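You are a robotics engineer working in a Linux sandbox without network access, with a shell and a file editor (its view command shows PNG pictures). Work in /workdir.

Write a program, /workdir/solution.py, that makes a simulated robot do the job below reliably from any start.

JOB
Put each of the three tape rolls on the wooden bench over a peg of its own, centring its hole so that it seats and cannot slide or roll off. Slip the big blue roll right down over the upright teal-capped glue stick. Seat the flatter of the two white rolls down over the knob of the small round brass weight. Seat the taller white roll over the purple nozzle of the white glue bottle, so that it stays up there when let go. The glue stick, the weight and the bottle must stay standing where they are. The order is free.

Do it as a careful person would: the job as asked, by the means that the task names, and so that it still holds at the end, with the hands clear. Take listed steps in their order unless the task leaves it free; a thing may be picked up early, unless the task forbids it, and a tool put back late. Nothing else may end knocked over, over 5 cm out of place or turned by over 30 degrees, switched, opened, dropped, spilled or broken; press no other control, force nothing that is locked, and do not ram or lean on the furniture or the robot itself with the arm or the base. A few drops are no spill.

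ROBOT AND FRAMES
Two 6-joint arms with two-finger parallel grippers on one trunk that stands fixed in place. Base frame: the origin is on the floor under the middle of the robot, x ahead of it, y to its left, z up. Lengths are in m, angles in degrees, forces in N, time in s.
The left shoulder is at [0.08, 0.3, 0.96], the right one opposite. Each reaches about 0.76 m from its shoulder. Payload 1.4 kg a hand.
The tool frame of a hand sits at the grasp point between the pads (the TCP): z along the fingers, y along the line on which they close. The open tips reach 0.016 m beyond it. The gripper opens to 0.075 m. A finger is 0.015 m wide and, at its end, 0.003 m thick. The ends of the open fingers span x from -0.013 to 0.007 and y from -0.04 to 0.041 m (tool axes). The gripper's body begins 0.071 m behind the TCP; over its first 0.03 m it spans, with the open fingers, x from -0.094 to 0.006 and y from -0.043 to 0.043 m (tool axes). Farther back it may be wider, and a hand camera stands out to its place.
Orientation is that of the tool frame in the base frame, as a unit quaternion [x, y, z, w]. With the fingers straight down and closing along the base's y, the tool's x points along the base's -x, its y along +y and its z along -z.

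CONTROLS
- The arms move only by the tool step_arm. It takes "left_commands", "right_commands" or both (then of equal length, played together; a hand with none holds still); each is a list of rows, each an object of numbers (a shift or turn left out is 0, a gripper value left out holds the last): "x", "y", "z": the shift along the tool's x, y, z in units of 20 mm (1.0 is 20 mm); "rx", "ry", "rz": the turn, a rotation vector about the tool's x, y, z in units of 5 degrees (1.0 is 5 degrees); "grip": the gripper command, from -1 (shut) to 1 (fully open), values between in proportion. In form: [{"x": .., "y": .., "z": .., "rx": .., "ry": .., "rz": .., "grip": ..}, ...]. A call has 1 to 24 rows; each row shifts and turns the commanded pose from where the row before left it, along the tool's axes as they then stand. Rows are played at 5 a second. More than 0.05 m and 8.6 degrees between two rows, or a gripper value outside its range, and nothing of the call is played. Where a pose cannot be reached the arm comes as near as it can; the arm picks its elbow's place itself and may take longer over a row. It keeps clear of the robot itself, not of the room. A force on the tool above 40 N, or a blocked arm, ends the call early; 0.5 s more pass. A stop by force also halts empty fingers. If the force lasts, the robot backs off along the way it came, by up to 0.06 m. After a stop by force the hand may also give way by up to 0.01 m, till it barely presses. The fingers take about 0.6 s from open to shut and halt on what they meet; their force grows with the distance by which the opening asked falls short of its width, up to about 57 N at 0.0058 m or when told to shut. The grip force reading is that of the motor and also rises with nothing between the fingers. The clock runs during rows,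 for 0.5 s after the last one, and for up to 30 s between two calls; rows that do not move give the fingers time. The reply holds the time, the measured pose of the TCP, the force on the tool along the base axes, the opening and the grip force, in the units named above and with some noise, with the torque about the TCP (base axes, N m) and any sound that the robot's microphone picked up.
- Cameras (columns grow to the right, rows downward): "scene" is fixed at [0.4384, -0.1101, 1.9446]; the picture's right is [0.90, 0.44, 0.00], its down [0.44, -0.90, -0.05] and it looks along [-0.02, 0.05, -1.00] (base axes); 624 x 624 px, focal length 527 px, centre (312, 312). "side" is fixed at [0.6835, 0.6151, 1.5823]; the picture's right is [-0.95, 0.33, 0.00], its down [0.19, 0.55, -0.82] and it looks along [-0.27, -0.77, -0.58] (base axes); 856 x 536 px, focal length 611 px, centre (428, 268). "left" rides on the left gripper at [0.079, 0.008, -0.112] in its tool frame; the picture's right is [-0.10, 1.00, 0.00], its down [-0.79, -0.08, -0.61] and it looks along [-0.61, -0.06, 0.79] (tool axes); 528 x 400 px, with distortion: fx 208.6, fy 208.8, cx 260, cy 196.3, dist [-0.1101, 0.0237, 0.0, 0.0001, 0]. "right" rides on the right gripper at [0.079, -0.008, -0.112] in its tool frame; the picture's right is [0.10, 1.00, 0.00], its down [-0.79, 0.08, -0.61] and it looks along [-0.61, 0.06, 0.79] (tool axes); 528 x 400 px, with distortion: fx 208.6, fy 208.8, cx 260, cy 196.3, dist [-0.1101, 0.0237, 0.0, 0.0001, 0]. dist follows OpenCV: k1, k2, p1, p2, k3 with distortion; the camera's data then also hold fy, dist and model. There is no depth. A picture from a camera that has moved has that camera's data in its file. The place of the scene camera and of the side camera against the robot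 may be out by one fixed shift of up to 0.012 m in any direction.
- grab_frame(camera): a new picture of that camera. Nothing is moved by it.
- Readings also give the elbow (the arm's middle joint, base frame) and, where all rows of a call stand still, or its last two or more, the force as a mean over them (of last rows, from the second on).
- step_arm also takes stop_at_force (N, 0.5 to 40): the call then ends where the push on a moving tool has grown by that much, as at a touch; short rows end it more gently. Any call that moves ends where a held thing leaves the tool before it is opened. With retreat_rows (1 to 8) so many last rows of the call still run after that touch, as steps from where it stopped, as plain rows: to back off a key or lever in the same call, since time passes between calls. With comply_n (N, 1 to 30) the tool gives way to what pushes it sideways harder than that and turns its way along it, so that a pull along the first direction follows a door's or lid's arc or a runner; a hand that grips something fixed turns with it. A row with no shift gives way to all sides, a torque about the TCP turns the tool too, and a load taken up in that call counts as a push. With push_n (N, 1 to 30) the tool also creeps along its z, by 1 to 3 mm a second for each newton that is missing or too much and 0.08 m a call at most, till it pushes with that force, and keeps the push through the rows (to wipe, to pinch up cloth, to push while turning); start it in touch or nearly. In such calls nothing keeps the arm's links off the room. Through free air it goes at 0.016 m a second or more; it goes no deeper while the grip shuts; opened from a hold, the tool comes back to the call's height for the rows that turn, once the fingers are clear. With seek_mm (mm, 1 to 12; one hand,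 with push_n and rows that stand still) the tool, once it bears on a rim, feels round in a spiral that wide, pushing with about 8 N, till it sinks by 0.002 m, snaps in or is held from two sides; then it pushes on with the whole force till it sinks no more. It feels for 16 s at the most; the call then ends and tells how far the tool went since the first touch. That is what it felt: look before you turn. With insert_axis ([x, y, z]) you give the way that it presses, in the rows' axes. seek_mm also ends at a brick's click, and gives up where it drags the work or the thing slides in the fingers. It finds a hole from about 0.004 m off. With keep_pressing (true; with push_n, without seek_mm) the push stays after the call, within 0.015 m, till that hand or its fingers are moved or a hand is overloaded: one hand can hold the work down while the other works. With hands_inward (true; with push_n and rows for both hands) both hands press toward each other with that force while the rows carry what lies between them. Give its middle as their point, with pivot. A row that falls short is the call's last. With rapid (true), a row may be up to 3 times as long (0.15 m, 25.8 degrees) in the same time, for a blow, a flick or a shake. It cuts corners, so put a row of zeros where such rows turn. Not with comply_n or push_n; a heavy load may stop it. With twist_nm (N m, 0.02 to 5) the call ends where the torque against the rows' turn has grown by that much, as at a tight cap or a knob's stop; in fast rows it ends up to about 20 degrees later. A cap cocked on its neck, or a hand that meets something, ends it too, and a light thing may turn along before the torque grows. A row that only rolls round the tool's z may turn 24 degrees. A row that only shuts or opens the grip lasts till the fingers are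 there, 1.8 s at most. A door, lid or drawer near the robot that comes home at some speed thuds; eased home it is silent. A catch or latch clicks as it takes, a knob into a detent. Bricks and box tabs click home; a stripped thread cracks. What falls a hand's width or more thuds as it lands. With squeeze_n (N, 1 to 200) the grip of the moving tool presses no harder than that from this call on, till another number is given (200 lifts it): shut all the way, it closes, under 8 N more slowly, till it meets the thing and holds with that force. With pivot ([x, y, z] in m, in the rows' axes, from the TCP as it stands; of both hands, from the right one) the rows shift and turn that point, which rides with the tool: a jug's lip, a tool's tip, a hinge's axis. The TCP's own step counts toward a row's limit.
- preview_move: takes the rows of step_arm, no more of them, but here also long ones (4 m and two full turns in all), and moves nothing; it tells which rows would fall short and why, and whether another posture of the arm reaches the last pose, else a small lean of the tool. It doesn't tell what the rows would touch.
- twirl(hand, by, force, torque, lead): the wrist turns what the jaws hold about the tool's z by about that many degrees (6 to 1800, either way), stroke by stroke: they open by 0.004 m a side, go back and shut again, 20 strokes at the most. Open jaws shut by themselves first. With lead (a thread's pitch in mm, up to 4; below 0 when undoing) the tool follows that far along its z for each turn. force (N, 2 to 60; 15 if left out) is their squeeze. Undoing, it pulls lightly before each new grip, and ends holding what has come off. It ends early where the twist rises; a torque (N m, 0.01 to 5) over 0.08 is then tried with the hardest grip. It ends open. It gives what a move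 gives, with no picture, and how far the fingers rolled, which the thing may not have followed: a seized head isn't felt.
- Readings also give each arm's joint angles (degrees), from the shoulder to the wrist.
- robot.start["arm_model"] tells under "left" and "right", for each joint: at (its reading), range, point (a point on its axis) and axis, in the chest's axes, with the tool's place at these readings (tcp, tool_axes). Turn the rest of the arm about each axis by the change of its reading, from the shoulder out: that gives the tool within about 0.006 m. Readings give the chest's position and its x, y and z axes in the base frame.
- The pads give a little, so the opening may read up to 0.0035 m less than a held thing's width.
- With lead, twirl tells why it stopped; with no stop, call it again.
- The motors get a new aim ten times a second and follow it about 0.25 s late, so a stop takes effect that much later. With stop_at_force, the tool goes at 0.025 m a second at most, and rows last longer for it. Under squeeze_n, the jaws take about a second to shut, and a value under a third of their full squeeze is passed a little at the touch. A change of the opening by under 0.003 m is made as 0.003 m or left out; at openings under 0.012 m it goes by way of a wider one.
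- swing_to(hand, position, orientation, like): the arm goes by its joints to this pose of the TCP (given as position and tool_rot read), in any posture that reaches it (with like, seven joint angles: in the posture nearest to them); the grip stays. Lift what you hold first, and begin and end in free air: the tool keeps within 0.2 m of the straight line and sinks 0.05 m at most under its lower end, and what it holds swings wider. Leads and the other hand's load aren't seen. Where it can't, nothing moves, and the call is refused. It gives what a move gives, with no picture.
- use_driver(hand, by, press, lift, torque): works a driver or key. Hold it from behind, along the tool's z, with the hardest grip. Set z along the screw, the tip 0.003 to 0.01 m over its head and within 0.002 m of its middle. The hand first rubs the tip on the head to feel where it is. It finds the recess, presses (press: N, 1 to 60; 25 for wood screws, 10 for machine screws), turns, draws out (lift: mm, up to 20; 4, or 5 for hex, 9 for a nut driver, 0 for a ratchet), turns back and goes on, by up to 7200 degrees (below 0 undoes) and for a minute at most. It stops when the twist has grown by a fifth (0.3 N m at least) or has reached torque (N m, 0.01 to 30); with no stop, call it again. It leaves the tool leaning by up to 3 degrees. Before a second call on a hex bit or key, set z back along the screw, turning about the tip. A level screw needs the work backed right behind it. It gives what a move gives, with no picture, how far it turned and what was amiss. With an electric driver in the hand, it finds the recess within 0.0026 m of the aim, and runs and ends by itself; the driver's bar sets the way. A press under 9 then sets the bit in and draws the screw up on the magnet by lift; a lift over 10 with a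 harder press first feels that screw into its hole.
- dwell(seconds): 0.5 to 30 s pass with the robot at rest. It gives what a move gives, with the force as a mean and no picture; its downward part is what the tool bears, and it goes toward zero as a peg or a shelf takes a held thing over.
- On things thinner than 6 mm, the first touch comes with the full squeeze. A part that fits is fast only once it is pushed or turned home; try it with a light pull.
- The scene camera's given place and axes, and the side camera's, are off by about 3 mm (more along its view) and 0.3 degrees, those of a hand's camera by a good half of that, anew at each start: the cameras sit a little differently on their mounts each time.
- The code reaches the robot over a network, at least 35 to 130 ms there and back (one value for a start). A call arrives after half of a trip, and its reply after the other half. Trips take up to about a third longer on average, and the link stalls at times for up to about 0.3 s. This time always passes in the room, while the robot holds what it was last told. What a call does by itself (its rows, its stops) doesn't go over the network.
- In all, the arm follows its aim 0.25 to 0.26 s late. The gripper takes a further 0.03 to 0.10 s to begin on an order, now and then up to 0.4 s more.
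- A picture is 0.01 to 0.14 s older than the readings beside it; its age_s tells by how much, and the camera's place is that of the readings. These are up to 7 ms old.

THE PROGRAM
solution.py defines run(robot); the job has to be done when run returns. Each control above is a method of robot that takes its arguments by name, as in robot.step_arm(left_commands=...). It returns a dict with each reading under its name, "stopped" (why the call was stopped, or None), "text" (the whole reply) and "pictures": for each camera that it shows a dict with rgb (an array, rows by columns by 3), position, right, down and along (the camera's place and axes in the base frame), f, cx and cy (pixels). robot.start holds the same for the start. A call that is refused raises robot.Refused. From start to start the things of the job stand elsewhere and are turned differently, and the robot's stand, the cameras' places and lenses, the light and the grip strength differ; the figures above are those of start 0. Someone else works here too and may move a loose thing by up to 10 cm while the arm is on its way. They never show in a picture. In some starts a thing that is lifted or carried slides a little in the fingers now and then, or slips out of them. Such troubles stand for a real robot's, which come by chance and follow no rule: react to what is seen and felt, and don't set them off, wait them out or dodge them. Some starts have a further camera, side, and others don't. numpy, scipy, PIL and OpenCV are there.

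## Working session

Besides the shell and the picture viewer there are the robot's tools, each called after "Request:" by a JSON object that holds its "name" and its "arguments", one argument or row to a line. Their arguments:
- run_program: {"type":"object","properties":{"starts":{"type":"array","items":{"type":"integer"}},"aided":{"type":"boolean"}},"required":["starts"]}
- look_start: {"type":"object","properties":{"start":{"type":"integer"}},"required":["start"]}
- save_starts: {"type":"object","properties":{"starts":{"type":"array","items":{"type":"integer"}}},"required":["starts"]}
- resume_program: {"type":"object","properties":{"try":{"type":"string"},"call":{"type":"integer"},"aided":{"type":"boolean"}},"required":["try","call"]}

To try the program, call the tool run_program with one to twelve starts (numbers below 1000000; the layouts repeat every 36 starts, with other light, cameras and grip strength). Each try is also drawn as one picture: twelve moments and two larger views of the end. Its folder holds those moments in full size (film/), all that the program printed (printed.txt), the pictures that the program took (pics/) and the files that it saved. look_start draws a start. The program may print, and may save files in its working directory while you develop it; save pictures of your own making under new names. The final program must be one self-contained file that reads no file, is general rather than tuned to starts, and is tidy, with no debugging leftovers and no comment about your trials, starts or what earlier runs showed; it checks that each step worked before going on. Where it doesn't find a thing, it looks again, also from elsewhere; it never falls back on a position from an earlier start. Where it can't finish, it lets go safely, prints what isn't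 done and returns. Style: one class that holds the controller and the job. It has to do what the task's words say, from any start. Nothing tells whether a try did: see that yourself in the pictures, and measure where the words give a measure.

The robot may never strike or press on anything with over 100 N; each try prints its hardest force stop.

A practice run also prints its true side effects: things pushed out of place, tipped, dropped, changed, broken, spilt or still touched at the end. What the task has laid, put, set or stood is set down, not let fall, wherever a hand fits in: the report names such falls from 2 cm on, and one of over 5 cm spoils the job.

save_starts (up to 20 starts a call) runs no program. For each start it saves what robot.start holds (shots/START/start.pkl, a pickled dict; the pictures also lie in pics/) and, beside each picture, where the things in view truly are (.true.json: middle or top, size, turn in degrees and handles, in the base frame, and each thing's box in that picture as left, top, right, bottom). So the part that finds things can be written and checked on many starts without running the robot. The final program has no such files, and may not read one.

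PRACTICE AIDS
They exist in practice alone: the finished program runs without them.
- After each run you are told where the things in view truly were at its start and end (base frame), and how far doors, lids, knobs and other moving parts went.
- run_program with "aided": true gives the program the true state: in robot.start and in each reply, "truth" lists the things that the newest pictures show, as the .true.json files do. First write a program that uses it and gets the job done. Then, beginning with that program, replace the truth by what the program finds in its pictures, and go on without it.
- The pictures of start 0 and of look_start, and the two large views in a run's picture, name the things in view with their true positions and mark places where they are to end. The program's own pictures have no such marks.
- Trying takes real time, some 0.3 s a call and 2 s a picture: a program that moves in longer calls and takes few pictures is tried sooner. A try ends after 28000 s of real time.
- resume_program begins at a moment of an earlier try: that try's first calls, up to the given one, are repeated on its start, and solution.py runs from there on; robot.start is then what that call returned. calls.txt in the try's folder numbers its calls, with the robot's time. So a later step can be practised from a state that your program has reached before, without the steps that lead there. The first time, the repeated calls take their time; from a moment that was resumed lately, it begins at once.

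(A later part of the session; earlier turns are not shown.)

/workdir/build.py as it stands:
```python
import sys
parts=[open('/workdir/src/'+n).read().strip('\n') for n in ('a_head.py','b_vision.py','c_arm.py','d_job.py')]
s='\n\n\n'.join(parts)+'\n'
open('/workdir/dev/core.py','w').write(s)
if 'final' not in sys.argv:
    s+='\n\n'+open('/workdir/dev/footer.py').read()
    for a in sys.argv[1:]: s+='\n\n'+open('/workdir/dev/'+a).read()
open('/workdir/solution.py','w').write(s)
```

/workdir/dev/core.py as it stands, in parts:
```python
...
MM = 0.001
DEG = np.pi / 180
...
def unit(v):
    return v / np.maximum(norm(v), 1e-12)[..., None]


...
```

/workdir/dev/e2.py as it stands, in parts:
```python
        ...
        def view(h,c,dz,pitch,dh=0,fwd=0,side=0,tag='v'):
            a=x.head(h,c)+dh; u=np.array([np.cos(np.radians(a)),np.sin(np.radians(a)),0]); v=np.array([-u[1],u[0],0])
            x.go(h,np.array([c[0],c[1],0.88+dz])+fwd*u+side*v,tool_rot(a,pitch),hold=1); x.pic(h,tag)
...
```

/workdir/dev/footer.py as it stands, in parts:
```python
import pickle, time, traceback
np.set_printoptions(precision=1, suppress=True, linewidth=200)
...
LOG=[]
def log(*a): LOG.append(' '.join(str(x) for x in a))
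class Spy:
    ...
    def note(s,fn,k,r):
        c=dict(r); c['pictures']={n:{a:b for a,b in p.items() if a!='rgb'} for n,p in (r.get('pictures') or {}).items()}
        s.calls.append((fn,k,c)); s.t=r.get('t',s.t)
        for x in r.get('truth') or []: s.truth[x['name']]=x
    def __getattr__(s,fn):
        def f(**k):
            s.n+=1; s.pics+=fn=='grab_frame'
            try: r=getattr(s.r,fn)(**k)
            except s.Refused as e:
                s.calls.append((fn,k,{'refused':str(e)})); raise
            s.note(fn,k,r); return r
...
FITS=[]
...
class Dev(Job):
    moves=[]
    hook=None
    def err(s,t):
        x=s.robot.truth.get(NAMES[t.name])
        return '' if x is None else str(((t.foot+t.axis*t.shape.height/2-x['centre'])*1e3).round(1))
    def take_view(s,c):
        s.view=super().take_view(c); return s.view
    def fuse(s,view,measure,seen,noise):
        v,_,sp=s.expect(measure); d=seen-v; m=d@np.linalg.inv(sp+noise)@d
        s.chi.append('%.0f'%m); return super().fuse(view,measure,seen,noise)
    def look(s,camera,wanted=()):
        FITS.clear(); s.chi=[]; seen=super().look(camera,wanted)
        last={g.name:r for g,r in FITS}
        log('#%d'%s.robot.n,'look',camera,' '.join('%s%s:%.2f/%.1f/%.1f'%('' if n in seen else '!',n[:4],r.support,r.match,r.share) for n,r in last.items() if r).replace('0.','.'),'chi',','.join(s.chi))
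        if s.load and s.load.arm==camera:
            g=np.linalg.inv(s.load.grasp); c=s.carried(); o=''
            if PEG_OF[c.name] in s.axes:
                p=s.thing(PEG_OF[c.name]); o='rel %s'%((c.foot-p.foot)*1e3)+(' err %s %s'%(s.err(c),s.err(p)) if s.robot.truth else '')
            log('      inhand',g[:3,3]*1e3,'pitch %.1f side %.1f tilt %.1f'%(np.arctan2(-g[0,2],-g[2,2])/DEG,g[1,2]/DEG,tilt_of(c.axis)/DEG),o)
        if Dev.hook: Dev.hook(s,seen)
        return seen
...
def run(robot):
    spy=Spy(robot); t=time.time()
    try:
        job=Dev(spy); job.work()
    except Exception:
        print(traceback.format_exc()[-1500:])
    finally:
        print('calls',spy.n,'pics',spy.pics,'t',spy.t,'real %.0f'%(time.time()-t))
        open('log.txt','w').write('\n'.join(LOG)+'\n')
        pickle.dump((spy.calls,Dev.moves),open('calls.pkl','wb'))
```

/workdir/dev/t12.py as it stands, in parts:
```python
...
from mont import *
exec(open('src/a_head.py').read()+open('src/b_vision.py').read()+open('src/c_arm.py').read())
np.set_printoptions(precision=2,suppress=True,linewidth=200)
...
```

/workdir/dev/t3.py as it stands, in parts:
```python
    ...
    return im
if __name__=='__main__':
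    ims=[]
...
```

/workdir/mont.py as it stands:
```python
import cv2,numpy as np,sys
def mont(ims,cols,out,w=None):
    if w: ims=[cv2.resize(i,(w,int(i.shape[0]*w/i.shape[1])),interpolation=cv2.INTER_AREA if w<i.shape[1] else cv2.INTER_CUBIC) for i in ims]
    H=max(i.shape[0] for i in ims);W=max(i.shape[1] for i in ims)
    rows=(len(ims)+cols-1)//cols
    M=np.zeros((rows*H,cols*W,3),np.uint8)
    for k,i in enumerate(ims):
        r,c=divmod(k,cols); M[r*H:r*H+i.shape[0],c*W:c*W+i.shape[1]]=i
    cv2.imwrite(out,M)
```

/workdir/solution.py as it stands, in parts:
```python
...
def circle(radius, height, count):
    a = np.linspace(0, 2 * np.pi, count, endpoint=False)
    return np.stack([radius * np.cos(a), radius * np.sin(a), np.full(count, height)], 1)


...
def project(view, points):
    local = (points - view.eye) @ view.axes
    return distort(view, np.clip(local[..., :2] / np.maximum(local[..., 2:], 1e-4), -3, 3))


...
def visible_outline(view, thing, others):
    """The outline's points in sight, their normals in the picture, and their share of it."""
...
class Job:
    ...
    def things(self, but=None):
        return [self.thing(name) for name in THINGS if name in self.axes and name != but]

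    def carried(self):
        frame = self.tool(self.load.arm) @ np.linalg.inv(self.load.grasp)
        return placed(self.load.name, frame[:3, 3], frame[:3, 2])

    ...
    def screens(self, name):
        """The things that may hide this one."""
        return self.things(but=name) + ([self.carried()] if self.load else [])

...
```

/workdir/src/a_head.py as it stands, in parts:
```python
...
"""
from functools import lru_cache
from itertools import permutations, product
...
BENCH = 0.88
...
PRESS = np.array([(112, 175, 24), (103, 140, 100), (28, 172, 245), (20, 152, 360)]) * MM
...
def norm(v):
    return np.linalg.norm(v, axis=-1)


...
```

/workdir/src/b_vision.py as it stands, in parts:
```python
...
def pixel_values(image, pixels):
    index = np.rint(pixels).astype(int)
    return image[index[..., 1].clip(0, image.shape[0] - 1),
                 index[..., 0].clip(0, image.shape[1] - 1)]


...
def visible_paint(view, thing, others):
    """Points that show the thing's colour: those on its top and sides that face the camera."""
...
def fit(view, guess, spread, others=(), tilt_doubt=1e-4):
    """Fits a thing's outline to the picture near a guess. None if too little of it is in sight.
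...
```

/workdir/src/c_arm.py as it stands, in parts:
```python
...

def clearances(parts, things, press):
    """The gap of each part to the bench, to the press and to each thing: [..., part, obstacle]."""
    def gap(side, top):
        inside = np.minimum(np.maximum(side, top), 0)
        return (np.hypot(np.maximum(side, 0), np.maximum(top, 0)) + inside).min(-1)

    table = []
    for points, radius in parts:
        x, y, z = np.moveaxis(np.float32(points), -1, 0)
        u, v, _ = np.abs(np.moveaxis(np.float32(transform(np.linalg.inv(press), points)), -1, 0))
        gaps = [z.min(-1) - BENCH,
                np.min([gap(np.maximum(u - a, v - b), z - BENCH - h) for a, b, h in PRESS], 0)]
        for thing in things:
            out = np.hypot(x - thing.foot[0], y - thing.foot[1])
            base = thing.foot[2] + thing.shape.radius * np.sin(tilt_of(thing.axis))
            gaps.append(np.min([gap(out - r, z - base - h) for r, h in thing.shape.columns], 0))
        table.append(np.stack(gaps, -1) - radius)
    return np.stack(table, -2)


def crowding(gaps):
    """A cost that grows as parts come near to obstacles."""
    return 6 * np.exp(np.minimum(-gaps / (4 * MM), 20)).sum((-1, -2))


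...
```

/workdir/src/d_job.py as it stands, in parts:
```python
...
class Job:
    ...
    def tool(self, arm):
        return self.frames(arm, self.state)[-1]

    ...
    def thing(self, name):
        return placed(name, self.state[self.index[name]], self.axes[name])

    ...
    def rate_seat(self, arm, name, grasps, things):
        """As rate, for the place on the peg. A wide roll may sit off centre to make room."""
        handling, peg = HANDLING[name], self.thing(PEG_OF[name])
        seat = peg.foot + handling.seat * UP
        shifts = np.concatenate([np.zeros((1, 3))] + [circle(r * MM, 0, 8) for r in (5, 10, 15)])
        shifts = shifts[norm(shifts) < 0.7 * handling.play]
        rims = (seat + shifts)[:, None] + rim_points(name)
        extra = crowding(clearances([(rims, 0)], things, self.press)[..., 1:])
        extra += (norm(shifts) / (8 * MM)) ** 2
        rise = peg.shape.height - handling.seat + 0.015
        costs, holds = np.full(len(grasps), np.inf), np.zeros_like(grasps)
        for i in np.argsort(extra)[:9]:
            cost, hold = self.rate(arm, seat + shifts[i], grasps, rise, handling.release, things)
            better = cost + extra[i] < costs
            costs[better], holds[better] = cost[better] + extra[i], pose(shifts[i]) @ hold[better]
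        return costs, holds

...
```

```bash
cd /workdir; python3 - <<'E'
p='src/c_arm.py'; s=open(p).read()
a=s.index('def clearances'); b=s.index('def crowding')
s=s[:a]+'''def block_distance(side, top):
    """The signed distance to the nearest of some blocks, from those to their sides and tops."""
    outside = np.sqrt(np.maximum(side, 0) ** 2 + np.maximum(top, 0) ** 2)
    return (outside + np.minimum(np.maximum(side, top), 0)).min(0)


def press_distance(press, points):
    u, v, w = ((points - press[:3, 3]) @ press[:3, :3]).T
    depth, width, height = PRESS.T[..., None]
    return block_distance(np.maximum(np.abs(u) - depth, np.abs(v) - width), w - height)


def thing_distance(thing, points):
    x, y, z = (points - thing.foot).T
    radius, height = thing.shape.columns.T[..., None]
    height = height + radius * norm(thing.axis[:2])
    return block_distance(np.sqrt(x * x + y * y) - radius, z - height)


def clearances(parts, things, press):
    """The gap of each part to the bench, to the press and to each thing: [..., part, obstacle].

    Wide gaps are only roughly measured.
    """
    obstacles = [partial(press_distance, press)] + [partial(thing_distance, t) for t in things]
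    table = []
    for points, radius in parts:
        clouds = points.reshape(-1, *points.shape[-2:])
        spans = norm(clouds[0] - clouds[0, :, None]).max(1)
        gaps = [clouds[..., 2].min(1) - BENCH]
        for distance in obstacles:
            gap = distance(clouds[:, spans.argmin()]) - spans.min()
            near = gap - radius < 0.03
            gap[near] = distance(clouds[near].reshape(-1, 3)).reshape(-1, len(spans)).min(1)
            gaps.append(gap)
        table.append(np.stack(gaps, -1).reshape(*points.shape[:-2], -1) - radius)
    return np.stack(table, -2)


'''+s[b:]
open(p,'w').write(s)
p='src/a_head.py'; s=open(p).read()
s=s.replace("import lru_cache","import lru_cache, partial")
open(p,'w').write(s)
p='src/d_job.py'; s=open(p).read()
s=s.replace('''        for i in np.argsort(extra)[:9]:
''','''        for i in np.argsort(extra)[:9]:
            if extra[i] > costs.min():
                break
''')
open(p,'w').write(s)
E
python3 build.py; python3 -m cProfile -s tottime dev/t13.py 4 | head -22
```

```text
4 f L c16 p36 e44 g33/11 | b L c12 p48 l3 o10 e100 g18/12 | t R c6 p48 e59 g19/35 11s
         2080643 function calls (2065974 primitive calls) in 11.370 seconds

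   Ordered by: internal time

   ncalls  tottime  percall  cumtime  percall filename:lineno(function)
    22810    1.786    0.000    3.331    0.000 solution.py:590(thing_distance)
     2232    1.746    0.001    1.758    0.001 solution.py:156(transform)
    27372    1.250    0.000    1.390    0.000 solution.py:578(block_distance)
    89898    0.943    0.000    0.943    0.000 {method 'reduce' of 'numpy.ufunc' objects}
     1656    0.700    0.000    2.209    0.001 solution.py:516(link_frames)
      328    0.693    0.002    5.225    0.016 solution.py:597(clearances)
    10816    0.447    0.000    0.513    0.000 solution.py:123(turn)
    23569    0.331    0.000    0.864    0.000 solution.py:145(pose)
     5371    0.237    0.000    0.247    0.000 shape_base.py:380(stack)
    27407    0.223    0.000    0.646    0.000 _linalg.py:2623(norm)
      552    0.211    0.000    3.007    0.005 solution.py:696(postures)
      273    0.189    0.001   10.434    0.038 solution.py:1041(rate)
      554    0.177    0.000    0.292    0.001 solution.py:524(solve_joints)
     4562    0.166    0.000    0.266    0.000 solution.py:584(press_distance)
    10816    0.123    0.000    0.123    0.000 {method 'outer' of 'numpy.ufunc' objects}
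    23569    0.109    0.000    0.249    0.000 _shape_base_impl.py:1211(tile)
```

Request:
{"name": "run_program", "arguments": {
  "starts": [0],
  "aided": true
}}

```text
start 0: the program ran to its end; ended at 202 s after 163 calls; force stops 0; side effects: none; picture: runs/007_start0/film.png
truly, at the start (base frame, m): masking tape middle [0.434, 0.201, 0.892], turned -97.0 degrees; glue stick middle [0.624, -0.039, 0.928], turned 58.0 degrees; narrow tape roll middle [0.475, -0.113, 0.886], turned 153.0 degrees; brass paper weight middle [0.602, -0.145, 0.902], turned 36.0 degrees; medium tape roll middle [0.424, -0.218, 0.892], turned -21.0 degrees; glue bottle middle [0.525, -0.321, 0.967], turned 108.0 degrees; light pad middle [0.61, 0.46, 0.888], turned -90.0 degrees; light pad key middle [0.52, 0.612, 0.897], slid to -0.0 (shut 0.0, open 0.002); right press bench drawer middle [0.608, 0.083, 0.741], slid to 0.0 (shut 0.0, open 0.385)
truly, at the end (base frame, m): masking tape middle [0.62, -0.038, 0.892], turned -135.0 degrees; glue stick middle [0.624, -0.039, 0.928], turned 58.0 degrees; narrow tape roll middle [0.6, -0.146, 0.907], turned 144.0 degrees; brass paper weight middle [0.602, -0.145, 0.902], turned 36.0 degrees; medium tape roll middle [0.529, -0.321, 1.042], turned -37.0 degrees; glue bottle middle [0.525, -0.321, 0.967], turned 107.0 degrees; light pad middle [0.61, 0.46, 0.888], turned -90.0 degrees; light pad key middle [0.52, 0.612, 0.897], slid to -0.0 (shut 0.0, open 0.002)
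truly, parts that move: light pad key slides from 0 (shut) to 2 (open) mm: -0 at the start, -0 to -0 on the way, -0 at the end; right press bench drawer slides from 0 (shut) to 385 (open) mm: 0 at the start, 0 to 0 on the way, 0 at the end; screw press platen slides from 0 (shut) to 60 (open) mm: 0 at the start, 0 to 0 on the way, 0 at the end; screw press bar turns from 0 (shut) to 200 (open) degrees: 0 at the start, 0 to 0 on the way, 0 at the end
Setback: the flat roll doesn't go over the weight.
  at call 43 seat
calls 163 pics 75 t 201.8 real 324
```

View /workdir/runs/007_start0/film.png

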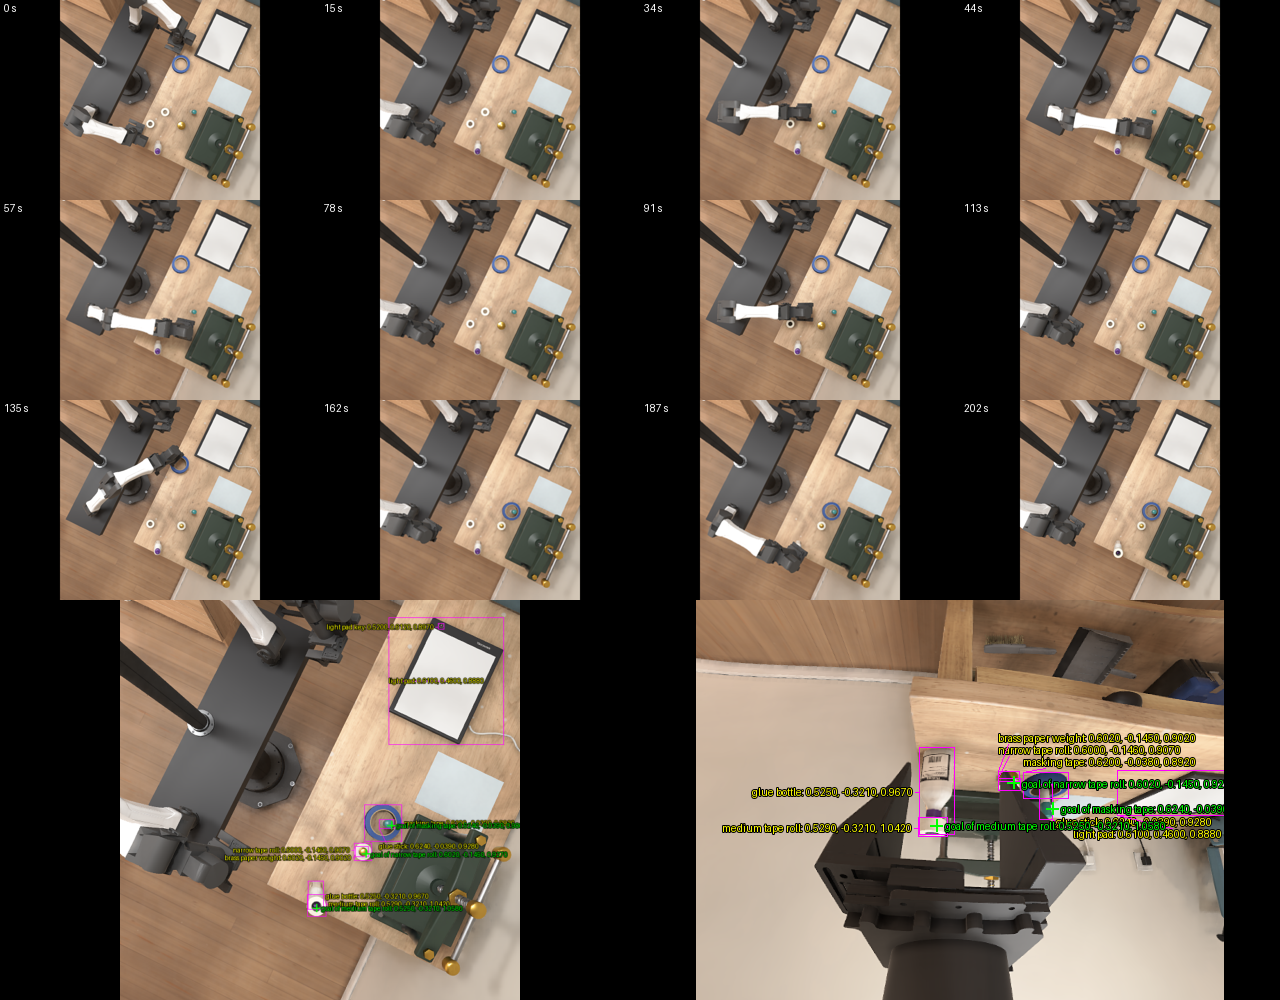

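```bash
cd /workdir; head -60 runs/007_start0/log.txt | cut -c1-220
```

```text
#1 look scene blue:.85/1.0/1.0 weig:.38/.8/1.0 glue:.94/.9/1.0 bott:.93/1.0/1.0 tall:.27/.7/1.0 flat:.21/.9/1.0 chi 0,0,0,0,0,0
#2 move left 15 [  0.   0. 120.] off [-0.6  0.4 -1.1]
#3 move left 12 [-35.8  -1.1  76. ] off [-2.  -0.8  1.2]
#4 move right 16 [  0.   0. 120.] off [-0.9 -0.2 -0.3]
#5 move right 11 [-36.8   0.4  75.5] off [-1.  -0.5  1.1]
#6 look left flat:.88/.9/1.0 tall:.98/.7/.5 blue:.84/1.0/1.0 glue:.98/.9/1.0 weig:.94/1.0/1.0 chi 0,0,1,0,0,0
#7 look right flat:.88/.9/1.0 tall:.88/.9/1.0 bott:1.00/.9/1.0 weig:.84/.8/.6 blue:.92/1.0/1.0 chi 1,0,1,0,1,0
#8 look scene flat:.99/1.0/1.0 tall:.91/1.0/1.0 weig:.76/.8/1.0 glue:.88/.9/1.0 bott:.95/1.0/1.0 blue:.86/1.0/1.0 chi 0,1,0,0,0,0
PLAN flat roll right cost 14.4 pitch 39 heading 24 4.4s [('blue', '[-1.5 -0.4  0.3]'), ('weig', '[-0.4  0.1  0. ]'), ('glue', '[-0.4  0.   0.5]'), ('bott', '[ 0.7 -0.5  0.4]'), ('tall', '[-0.2 -0.9  0.2]'), ('flat', '[-0
STEP pick
#9 grip right {'grip': 0.8666666666666669} 0.0701
#10 move right 17 [ 262.3   81.4 -102.7] off [ 1.3  3.1 -3.2]
#11 look right flat:.92/.9/1.0 weig:1.00/1.0/.9 glue:.94/.8/1.0 blue:.91/1.0/.9 chi 3,1,0,1,0
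#12 move right 5 [ -2.7   2.5 -38. ] off [ 0.6  0.6 -1.8]
#13 look right flat:.89/.9/1.0 tall:.88/1.0/.4 weig:.92/1.0/.4 glue:.92/.7/1.0 blue:.88/1.0/.9 chi 2,3,5,0,1,1
#14 move right 4 [ -0.6   0.1 -25.2] off [-1.   0.1 -0.1]
#15 look right tall:.75/.9/.5 flat:.87/.8/1.0 weig:1.00/1.0/.2 !glue:.87/.4/1.0 blue:.80/1.0/.8 chi 1,1,1,1,1
#16 move right 2 [ 1.6 -0.  -8.1] off [-0.6 -1.5 -0.4]
#17 grip right {'grip': -1.0} 0.0507
#18 move right 5 [ 0.  0. 35.] off [-0.5 -0.5  0.5]
#19 look right tall:.87/1.0/.4 weig:.93/1.0/.7 glue:.96/.7/.8 blue:.86/1.0/.9 flat:.77/.8/.9 chi 1,3,1,1,1
      inhand [ 6.3 -0.2 17.4] pitch 38.8 side -0.0 tilt 0.3 rel [-128.1   31.7   34.7] err [-1.6 -1.  -0.4] [-1.5 -0.7 -0. ]
STEP seat
#20 look scene tall:.98/1.0/.5 weig:.73/.8/1.0 glue:.84/.9/1.0 bott:.93/1.0/1.0 blue:.86/1.0/1.0 chi 2,0,0,0,0
#21 move right 9 [113.8 -66.1  34.3] off [ 0.4 -2.1  0.3]
#22 look right weig:.96/1.0/1.0 glue:.92/1.0/.9 !flat:.35/.6/.8 chi 0,4,0
      inhand [ 6.3 -0.2 17.4] pitch 38.8 side -0.0 tilt 0.3 rel [ 1.1  0.9 71.4] err [-2.7 -0.7  0.2] [-2.7 -0.6 -0. ]
#23 move right 1 [0. 0. 0.] off [ 1.2 -0.3 -0.1]
#24 look scene glue:.88/.9/1.0 bott:.93/1.0/1.0 blue:.86/1.0/1.0 chi 0,0,0
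#25 look side blue:.91/1.0/1.0 glue:.96/1.0/1.0 weig:.98/.9/.7 tall:.96/.8/1.0 chi 1,1,0,1
#26 move right 3 [-2.3  0.1 -2. ] off [-0.1  0.2 -3.9]
#27 look right weig:.98/1.0/1.0 glue:.94/.9/.9 !flat:.29/.6/.8 chi 1,1,0
      inhand [ 6.3 -0.2 17.4] pitch 38.8 side -0.0 tilt 0.5 rel [-1.   0.6 64.1] err [ 1.1 -0.8 -0. ] [ 0.1 -1.4 -0.1]
#28 move right 1 [0.  0.  4.9] off [-1.  -0.  -1.2]
#29 look scene glue:.88/.9/1.0 bott:.93/1.0/1.0 blue:.86/1.0/1.0 chi 0,0,0
#30 look side blue:.91/1.0/1.0 glue:.98/1.0/1.0 weig:1.00/1.0/.7 tall:.96/.8/1.0 chi 0,1,0,0
#31 move right 3 [ 1.7 -0.4  1.1] off [ 0.1 -0.5 -0.5]
#32 look right weig:.97/1.0/1.0 glue:.94/1.0/.9 !flat:.28/.6/.7 chi 1,1,0
      inhand [ 6.3 -0.2 17.4] pitch 38.8 side -0.0 tilt 0.3 rel [-0.4  0.  67.9] err [ 0.5 -1.3 -0.3] [-0.2 -1.3 -0.1]
#33 move right 1 [0.  0.  1.1] off [-1.1  0.  -0.2]
#34 look scene glue:.88/.9/1.0 bott:.93/1.0/1.0 blue:.86/1.0/1.0 chi 0,0,0
#35 look side blue:.91/1.0/1.0 glue:.98/1.0/1.0 weig:.99/1.0/.7 tall:.96/.8/1.0 chi 0,0,0,0
#36 move right 3 [1.4 0.1 0.2] off [ 0.6 -0.   1.9]
#37 look right weig:.98/1.0/1.0 glue:.92/.9/.9 !flat:.32/.7/.8 chi 0,0,0
      inhand [ 6.3 -0.2 17.4] pitch 38.8 side -0.0 tilt 0.2 rel [ 0.3  0.2 70.4] err [ 0.  -1.2  0.2] [-0.2 -1.4 -0.1]
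#38 move right 1 [0. 0. 0.] off [ 0.2 -0.4  0.1]
#39 look scene glue:.88/.9/1.0 bott:.93/1.0/1.0 blue:.86/1.0/1.0 chi 0,0,0
#40 look side blue:.91/1.0/1.0 glue:.98/1.0/1.0 weig:.96/1.0/.7 tall:.96/.8/1.0 chi 0,0,0,0
#41 move right 3 [-0.5  0.4 -1.3] off [0.2 0.3 0.3]
#42 look right weig:.96/1.0/1.0 glue:.94/.9/.9 !flat:.30/.6/.8 chi 0,0,0
      inhand [ 6.3 -0.2 17.4] pitch 38.8 side -0.0 tilt 0.2 rel [ 0.1  0.2 69.3] err [ 0.8 -1.2  0.2] [-0.3 -1.4 -0.1]
#43 move right 1 [0. 0. 0.] off [0.2 0.  0. ]
FAILED seat
STEP lift
#44 move right 6 [ 0.  0. 40.] off [ 0.5 -1.2 -0.2]
STEP put_back
#45 move right 10 [-101.6   86.5  -68.4] off [0.6 0.3 2.8]
#46 look right tall:.84/1.0/.4 weig:.93/1.0/.8 glue:.95/.7/.8 blue:.89/1.0/.9 flat:.87/.9/.8 chi 0,3,0,0,1
      inhand [ 7.2 -0.3 16.2] pitch 39.4 side -0.5 tilt 0.9 rel [-128.3   31.7   43.3] err [-0.8 -1.7  0.1] [-0.5 -1.4 -0. ]
#47 move right 5 [  1.    1.7 -32.7] off [-0.4 -0.2 -1.9]
```

```bash
cd /workdir; cat > dev/lg.sh <<'E'
#!/bin/bash
# condensed log: lg.sh run from to
python3 - "$@" <<'P'
import sys,re
run=sys.argv[1]; a,b=(int(x) for x in (sys.argv[2:4] or (0,9999))); n=0
for l in open(f'/workdir/runs/{run}/log.txt'):
    m=re.match(r'#(\d+)',l)
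    if m: n=int(m.group(1))
    if a<=n<=b: print(re.sub(r' +',' ',l.rstrip()).replace('[ ','[').replace('/1.0/1.0','').replace('right','R').replace('left','L')[:200])
P
E
chmod +x dev/lg.sh; dev/lg.sh 007_start0 64 90 | cut -c1-150; dev/lg.sh 007_start0 140 170 | cut -c1-150; ls runs/007_start0/pics/*.png | sed 's/.*\///' | tr '\n' ' ' | tail -c 700
```

```text
#64 look R tall:.82/1.0/.4 weig:.94/1.0/.7 glue:.96/.8/.8 blue:.91/1.0/.9 flat:.92/.8/.8 chi 1,1,0,0,0
 inhand [6.9 -0.5 15.7] pitch 36.7 side -0.3 tilt 0.5 rel [-127.6 34.5 35.6] err [-2.9 -3.4 0.5] [-1.4 -1.9 -0. ]
STEP seat
#65 look scene tall:.98/1.0/.6 weig:.71/.8/1.0 glue:.86/.9/1.0 bott:.93 blue:.86 chi 2,0,1,1,0
#66 move R 9 [112.4 -68.8 33.4] off [0.6 -0.3 -0.2]
#67 look R weig:.97 glue:.94/1.0/.9 flat:.37/.6/.7 chi 0,2,1
 inhand [6.2 -0.7 12.5] pitch 29.9 side -0.4 tilt 7.6 rel [-0.8 0.5 72.9] err [-5. -2.7 3.7] [-1.4 -1.9 -0. ]
#68 move R 3 [0.6 -0.7 -20. ] off [-1.1 0.2 1.9]
#69 look R weig:.98/1.0/.8 glue:.94/1.0/.8 flat:.80/.7/.9 chi 0,1,0
 inhand [5.8 -0.5 17.7] pitch 35.2 side -0.2 tilt 1.6 rel [1.7 1.3 49.8] err [-0.9 -1.7 -0.3] [-1.4 -1.9 -0. ]
#70 move R 1 [-1.9 -0.7 0. ] off [-0.3 0.2 -1.7]
#71 look R weig:.94/1.0/.8 glue:.94/.9/.8 flat:.77/.7/.9 chi 0,0,0
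 inhand [5.9 -0.5 17.7] pitch 35.3 side -0.1 tilt 1.3 rel [-0.8 0.5 47.4] err [-0.4 -1.5 0.3] [-1.4 -1.9 -0. ]
#72 move R 1 [0.7 -0.7 -6.6] off [0.8 -0.1 0.3]
#73 look R weig:.99/.9/.6 glue:.94/.8/.7 flat:.79/.7/.9 chi 1,2,2
 inhand [5.7 -0.5 18. ] pitch 35.0 side -0.0 tilt 1.9 rel [0.9 0.6 41.7] err [-0.7 -1.4 -0.5] [-1.4 -1.9 -0. ]
#74 move R 1 [-1. -0.3 0. ] off [1.2 -1.5 -0.1]
#75 look R weig:.97/1.0/.6 glue:.96/.7/.8 flat:.78/.7/.9 chi 0,4,1
 inhand [5.8 -0.5 17.9] pitch 35.0 side 0.0 tilt 1.8 rel [0.6 0.2 39.7] err [-1. -1.8 -0.4] [-1.4 -1.9 -0. ]
#76 move R 1 [-0.6 0. -6.6] off [1. -0.2 0.9]
#77 look R weig:.96/1.0/.6 glue:.95/.9/.7 flat:.48/.5/.8 chi 0,0,0
 inhand [5.9 -0.5 17.9] pitch 35.2 side -0.2 tilt 2.0 rel [0.8 0.4 33.6] err [-0.8 -1.6 -0.5] [-1.4 -1.9 0. ]
#78 move R 1 [-0.9 -0.2 0. ] off [0.9 -0.2 0.2]
#79 look R weig:.96/1.0/.6 glue:.93/.9/.7 flat:.76/.7/.9 chi 0,0,0
 inhand [5.9 -0.5 17.8] pitch 35.2 side -0.2 tilt 2.0 rel [0.8 0.4 33.6] err [-0.9 -1.6 -0.4] [-1.4 -1.9 0. ]
#80 move R 1 [-0.8 -0.1 -6.6] off [1.1 -0. 1.3]
#81 look R weig:.95/1.0/.6 glue:.94/.9/.6 flat:.78/.7/.8 chi 0,1,0
 inhand [6. -0.6 17.6] pitch 35.2 side -0.1 tilt 2.0 rel [0.6 0.2 28.7] err [-1. -1.8 -0.4] [-1.4 -1.9 0. ]
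#82 move R 1 [-0.7 -0. -6.6] off [-0.3 -0.2 0.7]
#83 look R weig:.98/1.0/.7 !glue:.95/.0/.5 flat:.41/.5/.7 chi 0,0
 inhand [5.9 -0.6 17.7] pitch 35.2 side -0.2 tilt 1.9 rel [-0.2 -0.1 22.4] err [-0.9 -2.1 -0.7] [-1.4 -1.9 0. ]
#84 grip R {'grip': 0.7600000000000002} 0.066
#85 move R 8 [0. 0. 58.] off [-2.6 -0.7 -1.1]
#86 look R flat:.81/.9/.8 weig:.94/1.0/.7 glue:.94/1.0/.9 chi 0,1,1,0
STEP park
#87 move R 21 [-321.6 -149.3 104.3] off [-2.4 -0.9 2.3]
#88 look scene flat:1.00/1.0/.9 tall:.91 !weig:.70/.0/.4 glue:.88/.9/1.0 bott:.93 blue:.86 chi 2,1,0,1,0
#89 look side blue:.91 glue:.97 flat:.90/1.0/.8 weig:.95/1.0/.6 tall:.98/.8/1.0 bott:.98/.9/1.0 chi 0,0,7,1,1,2
PLAN blue roll R cost 10.6 pitch 48 heading 63 1.6s [('blue', '[-1.4 -1.8 -0. ]'), ('weig', '[-0.8 -1.7 -0. ]'), ('glue', '[-0.9 -1.7 0.5]'), ('bott',
STEP pick
#90 grip R {'grip': 0.06666666666666665} 0.0396
#140 move R 3 [0.2 0.5 -20. ] off [-2. 0.7 2.2]
#141 look R bott:.96/.9/.8 flat:.84/.8/.9 weig:.94/1.0/.7 blue:.92/1.0/.9 glue:.92/1.0/.9 tall:.76/.8/.8 chi 2,1,1,1,1,0
 inhand [8.6 -2.2 17.9] pitch 40.0 side 0.7 tilt 0.3 rel [-2.6 -0.5 179.5] err [-2.9 -2.2 0.9] [-0.4 -1.7 0.8]
#142 move R 1 [2.6 0.6 0. ] off [0.6 -0.2 -2. ]
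#143 look R bott:.98/.9/.8 flat:.82/.8/.9 weig:.96/1.0/.7 blue:.93/1.0/.9 glue:.97/.9/.9 tall:.80/.8/.8 chi 1,2,1,1,1,0
 inhand [8.3 -0.8 18.3] pitch 40.1 side 0.0 tilt 1.1 rel [0.7 0.8 178. ] err [-2.5 -1. 1.4] [-0.4 -1.7 0.8]
#144 move R 2 [-0.7 -0.9 -11. ] off [0. -1.2 -3.3]
#145 look R bott:.98/.8/.6 flat:.84/.8/.9 weig:.99/1.0/.7 blue:.93/1.0/.9 glue:.92/1.0/.9 tall:.25/.9/.8 chi 1,2,0,1,1,0
 inhand [7.8 -1.2 19.1] pitch 40.0 side 0.2 tilt 1.3 rel [1. 0. 162.2] err [-1.2 -1.8 0.6] [-0.4 -1.7 0.8]
#146 move R 2 [-1. -0.1 -11. ] off [-1. -0.6 1.5]
#147 look R bott:.97/1.0/.5 flat:.83/.8/.9 weig:.96/1.0/.7 blue:.93/1.0/.9 glue:.93/1.0/.9 tall:.27/.9/.8 chi 8,1,1,1,1,0
 inhand [8. -1.7 19. ] pitch 40.1 side 0.6 tilt 0.9 rel [-0.7 -0.3 152.2] err [-1. -2. 0.6] [-0.5 -1.6 0.8]
#148 move R 1 [0.7 0.3 -3.2] off [1.3 -0.1 1.8]
#149 look R bott:.99/1.0/.5 flat:.81/.8/.9 weig:.99/1.0/.7 blue:.92/1.0/.9 glue:.88/1.0/.9 tall:.76/.8/.8 chi 1,2,1,0,1,0
 inhand [8.7 -2. 18. ] pitch 40.2 side 0.6 tilt 0.6 rel [0.3 -0.7 150.8] err [-2. -2.5 0.2] [-0.5 -1.7 0.8]
#150 move R 1 [-0.4 0.7 -1.8] off [0.2 -0.5 2.1]
#151 look R bott:.99/1.0/.5 flat:.83/.8/.9 weig:.99/1.0/.7 blue:.93/1.0/.9 glue:.91/1.0/.9 tall:.79/.8/.8 chi 1,1,1,0,1,0
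 inhand [9.6 -2.4 16.9] pitch 40.2 side 0.6 tilt 0.7 rel [-1.1 -1.1 151.2] err [-3.5 -2.8 0.6] [-0.5 -1.7 0.8]
#152 move R 1 [1.1 1.1 -2.2] off [3.1 -1. 1.6]
#153 look R bott:1.00/1.0/.5 flat:.81/.8/.9 weig:.99/1.0/.7 blue:.92/1.0/.9 glue:.97/1.0/.8 tall:.77/.8/.8 chi 0,3,30,0,28,2,21,6
 inhand [9.5 -2.4 16.7] pitch 40.2 side 0.5 tilt 0.5 rel [2.1 -2.1 151.1] err [-4.4 -3.9 0.6] [-1.5 -1.7 -0.1]
#154 move R 1 [-2.2 2.1 0. ] off [-0.3 -2.2 1.5]
#155 look R bott:.88/1.0/.5 flat:.80/.8/.9 weig:.98/1.0/.7 blue:.93/1.0/.9 glue:.92/1.0/.9 tall:.77/.8/.8 chi 1,1,14,6,1,1
 inhand [9.6 -2.4 16.7] pitch 40.2 side 0.4 tilt 0.3 rel [0. -1.2 152. ] err [-4.5 -2.9 1.4] [-0.5 -1.7 -0.2]
#156 move R 1 [-0.1 1.2 -3. ] off [0. -1.5 3. ]
#157 look R bott:1.00/1.0/.5 flat:.80/.8/.9 weig:.99/1.0/.7 blue:.92/1.0/.9 glue:.92/1.0/.9 tall:.78/.8/.8 chi 1,3,1,0,1,1
 inhand [9.5 -2.3 16.8] pitch 40.3 side 0.4 tilt 0.5 rel [0.4 -1.2 151.5] err [-4.2 -2.9 1. ] [-0.5 -1.7 0.9]
#158 grip R {'grip': 0.7600000000000002} 0.0658
#159 move R 8 [0. 0. 61.5] off [0.5 3.9 -7.1]
#160 look R tall:.80 bott:1.00/1.0/.4 flat:.82/.8/.9 weig:.93/1.0/.7 blue:.92/1.0/.9 glue:.95/.8/.9 chi 4,4,2,0,1,0,0
STEP park
#161 move R 15 [-249.4 22.4 -24.2] off [-1.9 2. -0.4]
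#162 look scene tall:.79 flat:1.00/1.0/.9 !weig:.68/.0/.4 blue:.79 glue:.94/.9/1.0 chi 0,4,1,1
#163 look side blue:.95/1.0/.9 glue:.97 flat:.90/1.0/.8 weig:.94/1.0/.6 tall:.90 bott:1.00/.7/.5 chi 0,0,4,2,1,0
ng 065_right.png 068_right.png 070_right.png 075_right.png 076_scene.png 078_right.png 080_right.png 083_right.png 085_right.png 087_right.png 089_right.png 092_right.png 094_right.png 096_right.png 100_right.png 102_scene.png 103_side.png 108_right.png 110_right.png 112_right.png 119_right.png 120_scene.png 122_right.png 125_right.png 127_right.png 129_right.png 131_right.png 133_right.png 136_right.png 139_right.png 143_scene.png 144_side.png 147_right.png 149_right.png 152_right.png 156_right.png 157_scene.png 159_right.png 161_right.png 163_right.png 165_right.png 168_right.png 170_right.png 172_right.png 174_right.png 176_right.png 178_right.png 182_right.png 184_scene.png 185_side.png 
```

```bash
cd /workdir; python3 - <<'E'
p='dev/footer.py'; s=open(p).read()
s=s.replace("import pickle, time, traceback","import pickle, time, traceback, copy")
s=s.replace("""        FITS.clear(); s.chi=[]; seen=super().look(camera,wanted)
""","""        s.snaps.append((s.robot.n+1,camera,list(wanted),copy.deepcopy({k:v for k,v in s.__dict__.items() if k not in ('robot','view')})))
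        FITS.clear(); s.chi=[]; seen=super().look(camera,wanted)
""").replace("    moves=[]\n","    moves=[]\n    snaps=[]\n").replace("(spy.calls,Dev.moves)","(spy.calls,Dev.moves,Dev.snaps)")
open(p,'w').write(s)
E
python3 build.py
cat > dev/rp.py <<'E'
import sys,os,glob,copy; sys.path+=['/workdir']
from solution import *
import solution as S
from mont import *
class Refused(Exception): pass
class Run:
    def __init__(s,name):
        s.dir='/workdir/runs/'+name; d=pickle.load(open(s.dir+'/calls.pkl','rb')); s.calls,s.moves=d[:2]; s.snaps={x[0]:x[1:] for x in d[2]} if len(d)>2 else {}
        files=[f for f in sorted(glob.glob(s.dir+'/pics/*.png'),key=lambda f:int(os.path.basename(f).split('_')[0])) if not os.path.basename(f).startswith('000')]
        s.file=dict(zip([i for i,c in enumerate(s.calls) if c[0]=='grab_frame'],files))
        s.Refused=Refused; s.i=0; s.start=s.reply(0)
    def reply(s,i):
        r=copy.deepcopy(s.calls[i][2])
        for c,p in r['pictures'].items(): p['rgb']=cv2.imread(s.file[i] if i else f'{s.dir}/pics/000_{c}.png')[...,::-1]
        return r
    def nxt(s,**k): s.i+=1; return s.reply(s.i)
    step_arm=grab_frame=nxt
    def job(s,n):
        cam,wanted,d=s.snaps[n]; j=Dev.__new__(Dev); j.__dict__.update(copy.deepcopy(d)); s.i=n-1
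        j.robot=Spy(s); j.robot.n=n-1; j.chi=[]
        for c in s.calls[:n+1]:
            for x in c[2].get('truth') or []: j.robot.truth[x['name']]=x
        return j,cam,wanted
    def look(s,n):
        j,cam,w=s.job(n); LOG.clear(); j.seen=j.look(cam,w); Dev.snaps.clear(); return j
def draw(j,zoom=1,box=None,dots=True):
    v=j.view; im=v.rgb[...,::-1]
    x0,y0,w,h=box or (0,0,im.shape[1],im.shape[0])
    im=cv2.resize(cv2.copyMakeBorder(im,200,200,200,200,0)[y0+200:y0+h+200,x0+200:x0+w+200],None,fx=zoom,fy=zoom,interpolation=cv2.INTER_CUBIC)
    if dots:
      for t in j.things()+([j.carried()] if j.load else []):
        P,N,_=visible_outline(v,t,[o for o in j.screens(t.name) if o.name!=t.name])
        for p in project(v,P)[::1 if zoom>2 else 2]: cv2.circle(im,tuple(np.int32(((p+.5-[x0,y0])*zoom-.5)*16)),16 if zoom>2 else 8,(0,255,0) if t.name in j.seen else (0,0,255),-1,cv2.LINE_AA,4)
    cv2.putText(im,str(j.robot.n),(4,16),0,.5,(255,0,255),1)
    return im
if __name__=='__main__':
    r=Run(sys.argv[1]); mode=sys.argv[2]; ims=[]
    for n in map(int,sys.argv[3:]):
        j=r.look(n)
        if 'v' in mode: print('\n'.join(LOG))
        ims.append(draw(j,4,(190,100,130,130) if j.view.camera=='right' else (200,100,130,130),'n' not in mode) if 'z' in mode else draw(j,dots='n' not in mode))
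    mont(ims,min(3,len(ims)),'/workdir/v/a.png',520 if len(ims)>2 else None)
E
cat > /tmp/x.py <<'E'
import sys; sys.path+=['/workdir/dev']
from rp import *
r=Run('007_start0'); os.chdir(r.dir); S.run(r)
E
time python3 /tmp/x.py; python3 dev/rp.py 007_start0 z 19 22 71 83 143 157
```

```text
Setback: the flat roll doesn't go over the weight.
  at call 43 seat
calls 163 pics 75 t 201.8 real 36
real	0m36.525s
user	0m38.015s
sys	0m0.556s
```

View /workdir/v/a.png

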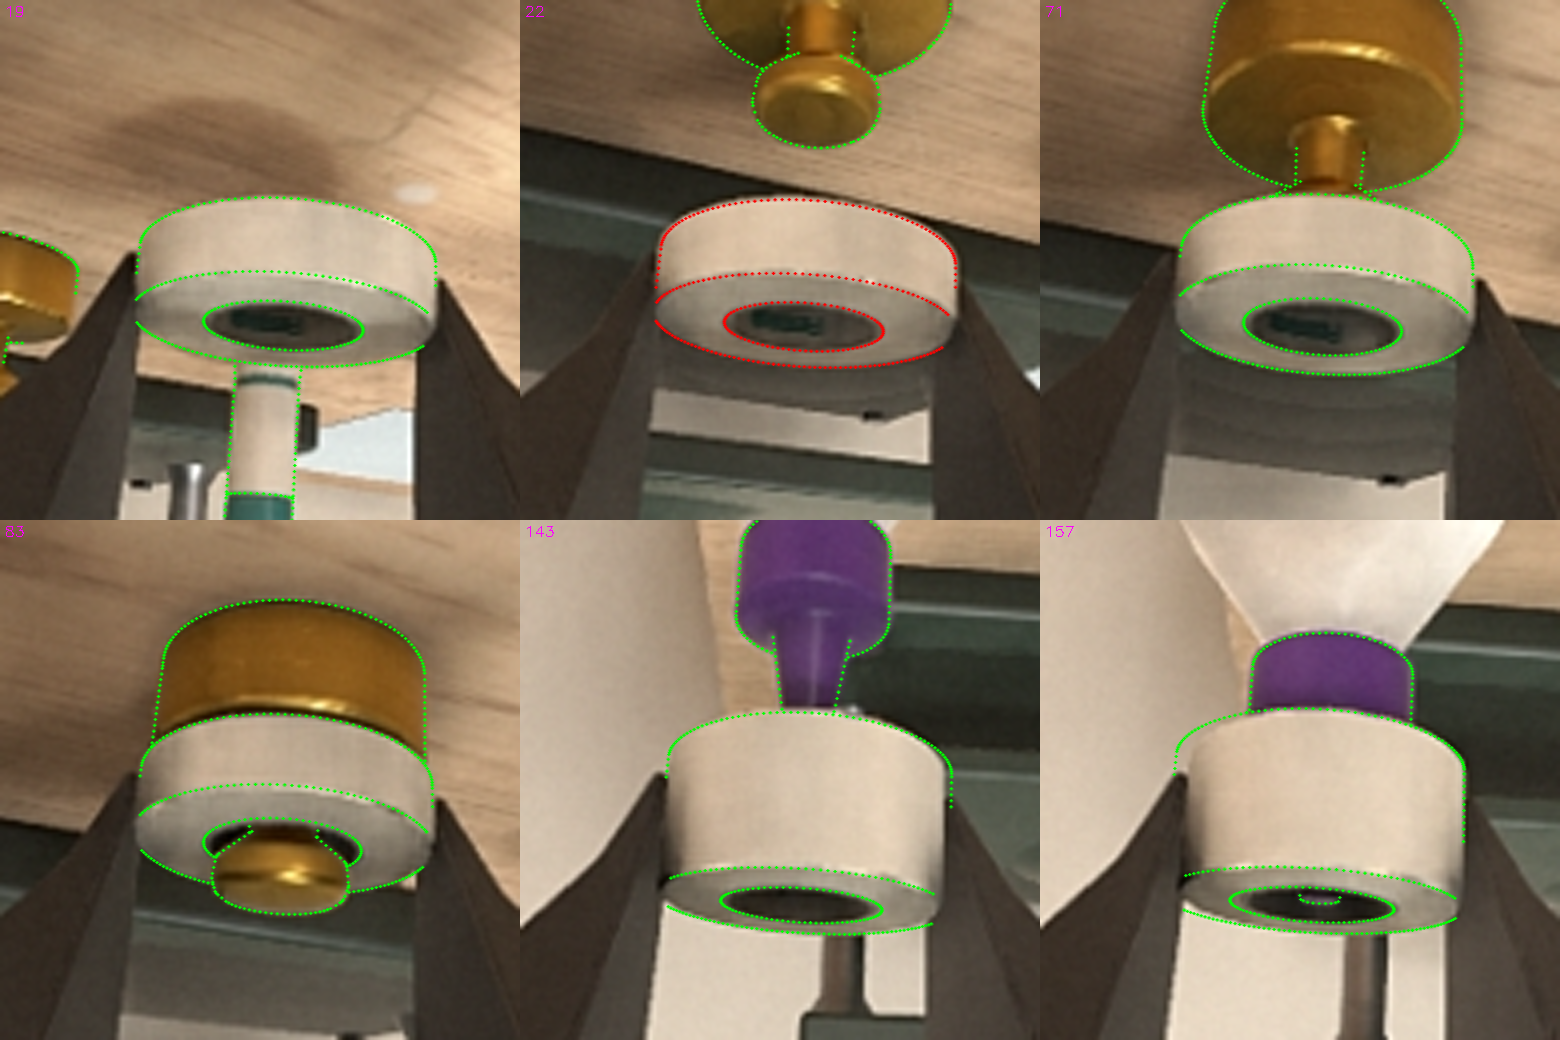

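```bash
cd /workdir; cat > /tmp/x.py <<'E'
import sys; sys.path+=['/workdir/dev']
from rp import *
np.set_printoptions(precision=2)
r=Run('007_start0'); anchor=None
for n,(cam,w,d) in r.snaps.items():
    if not d['load']: anchor=None; continue
    if cam!=d['load'].arm: continue
    if anchor is None: anchor=d['load'].grasp; print('anchor',np.linalg.inv(anchor)[:3,3]*1e3)
    if n in (27,32,37,42,75,79,155): continue
    j=r.look(n); j.load.grasp=anchor; v=j.view; T=j.tool(cam); e=j.carried(); o=[]
    ray=unit(e.foot+e.axis*.008-v.eye); B=np.stack([ray,T[:3,1],np.cross(ray,T[:3,1])],1)
    for mask in (1,0):
        if not mask: v.covered[:]=0
        f=fit(v,e,np.eye(3)*(1.5*MM)**2,j.things(),8*DEG)
        o.append('%s s%.2f m%.2f t%.1f'%(((f.foot-e.foot)@B*1e3).round(1),f.support,f.match,np.cross(e.axis,f.axis)@T[:3,1]/DEG))
    c=pixel_values(v.rgb,project(v,visible_paint(v,e,[])))*([200,165,135]/j.wood[cam])+4
    print(n,e.name[:4],*o,np.percentile(c[:,2]/c[:,0],[10,50]))
E
python3 /tmp/x.py
```

```text
anchor [ 6.42  1.23 17.51]
19 flat [-0.2 -1.4  0.2] s0.78 m0.83 t-0.3 [ 0.3 -1.4  0.1] s0.74 m0.84 t-0.6 [0.77 0.8 ]
22 flat [-1.4 -1.6 -0.1] s0.94 m0.49 t-0.2 [-1.1 -1.5 -0.1] s0.86 m0.51 t-0.3 [0.75 0.77]
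46 flat [-1.6 -1.6  0. ] s0.86 m0.85 t0.3 [-1.2 -1.5 -0. ] s0.83 m0.86 t0.1 [0.77 0.8 ]
48 flat [-0.6 -1.5 -0.3] s0.81 m0.81 t-0.8 [-0.3 -1.4 -0.3] s0.81 m0.82 t-1.0 [0.77 0.8 ]
anchor [ 7.3   0.61 16.83]
64 flat [-0.8 -1.1  1. ] s0.92 m0.80 t1.2 [-0.3 -1.1  0.9] s0.84 m0.80 t1.0 [0.77 0.81]
67 flat [ 1.1 -1.1  0.8] s0.87 m0.46 t0.1 [ 1.2 -1.1  0.8] s0.86 m0.54 t-0.1 [0.75 0.76]
69 flat [ 1.3 -1.1  0.7] s0.80 m0.66 t-0.2 [ 1.6 -1.1  0.7] s0.82 m0.65 t-0.3 [0.75 0.77]
71 flat [ 1.4 -1.1  0.8] s0.77 m0.69 t-0.2 [ 1.7 -1.   0.8] s0.80 m0.69 t-0.3 [0.75 0.78]
73 flat [ 1.8 -1.2  0.7] s0.78 m0.70 t-0.5 [ 2.  -1.2  0.7] s0.81 m0.70 t-0.5 [0.75 0.78]
77 flat [ 1.6 -1.1  0.7] s0.74 m0.67 t-0.3 [ 1.8 -1.1  0.7] s0.77 m0.67 t-0.4 [0.75 0.78]
81 flat [ 1.3 -1.2  0.7] s0.78 m0.66 t-0.3 [ 1.5 -1.2  0.7] s0.79 m0.65 t-0.4 [0.75 0.78]
83 flat [ 1.3 -1.2  0.7] s0.70 m0.68 t-0.3 [ 1.8 -1.1  0.7] s0.73 m0.68 t-0.5 [0.75 0.77]
anchor [ 10.93 -46.57  17.15]
103 blue [-7.4  1.1  0.4] s0.89 m1.00 t-0.3 [-7.2  1.   0.5] s0.75 m1.00 t-0.3 [2.16 2.31]
106 blue [-7.3  1.   0.3] s0.89 m1.00 t-0.4 [-7.3  1.   0.3] s0.82 m1.00 t-0.3 [2.03 2.1 ]
108 blue [-7.1  0.9  0.3] s0.90 m1.00 t-0.4 [-7.1  0.9  0.3] s0.84 m1.00 t-0.4 [2.02 2.16]
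110 blue [-7.1  0.9  0.3] s0.88 m1.00 t-0.4 [-7.1  0.9  0.2] s0.82 m1.00 t-0.4 [2.   2.06]
112 blue [-7.1  0.9  0.2] s0.94 m1.00 t-0.4 [-7.1  1.   0.2] s0.82 m1.00 t-0.3 [2.03 2.08]
114 blue [-7.3  1.1  0.2] s0.85 m1.00 t-0.3 [-7.1  0.9  0.2] s0.82 m1.00 t-0.3 [2.   2.02]
116 blue [-6.9  0.9  0.4] s0.87 m1.00 t-0.4 [-6.9  0.8  0.4] s0.81 m1.00 t-0.4 [2.04 2.11]
118 blue [-7.1  1.   0.5] s0.88 m1.00 t-0.4 [-7.1  1.   0.5] s0.82 m1.00 t-0.4 [1.8  1.87]
anchor [ 7.94 -0.56 19.08]
136 tall [-1.8 -2.   0. ] s0.76 m0.91 t0.5 [-1.8 -2.   0. ] s0.67 m0.84 t0.5 [0.78 0.82]
139 tall [-1.9 -0.1 -0.1] s0.81 m0.79 t1.1 [-0.5 -1.5  0.1] s0.67 m0.76 t1.0 [0.75 0.81]
141 tall [-1.4 -0.1 -0.1] s0.80 m0.79 t1.1 [-1.2  0.  -0. ] s0.68 m0.80 t1.0 [0.74 0.81]
143 tall [-1.3 -0.1 -0. ] s0.76 m0.80 t1.1 [-1.1  0.1 -0. ] s0.67 m0.81 t1.0 [0.75 0.81]
145 tall [-1.3 -0.  -0.1] s0.79 m0.77 t1.1 [-1.1 -1.5  0. ] s0.64 m0.75 t1.0 [0.75 0.81]
147 tall [-1.2 -0.  -0.1] s0.77 m0.78 t1.1 [-2.4 -1.8 -0.2] s0.67 m0.76 t1.2 [0.74 0.8 ]
149 tall [-1.6  0.4 -0.1] s0.75 m0.79 t1.1 [-1.2  0.5 -0. ] s0.68 m0.80 t1.0 [0.75 0.81]
151 tall [-1.4  0.4 -0.1] s0.77 m0.79 t1.1 [-1.1  0.5 -0. ] s0.68 m0.79 t1.0 [0.75 0.8 ]
153 tall [ 0.2 -0.7  0.2] s0.72 m0.76 t1.1 [ 1.2 -0.1  0.1] s0.59 m0.77 t0.2 [0.74 0.81]
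157 tall [-0.4 -0.  -0. ] s0.76 m0.75 t1.0 [1.6 0.1 0.1] s0.62 m0.75 t0.2 [0.75 0.8 ]
```

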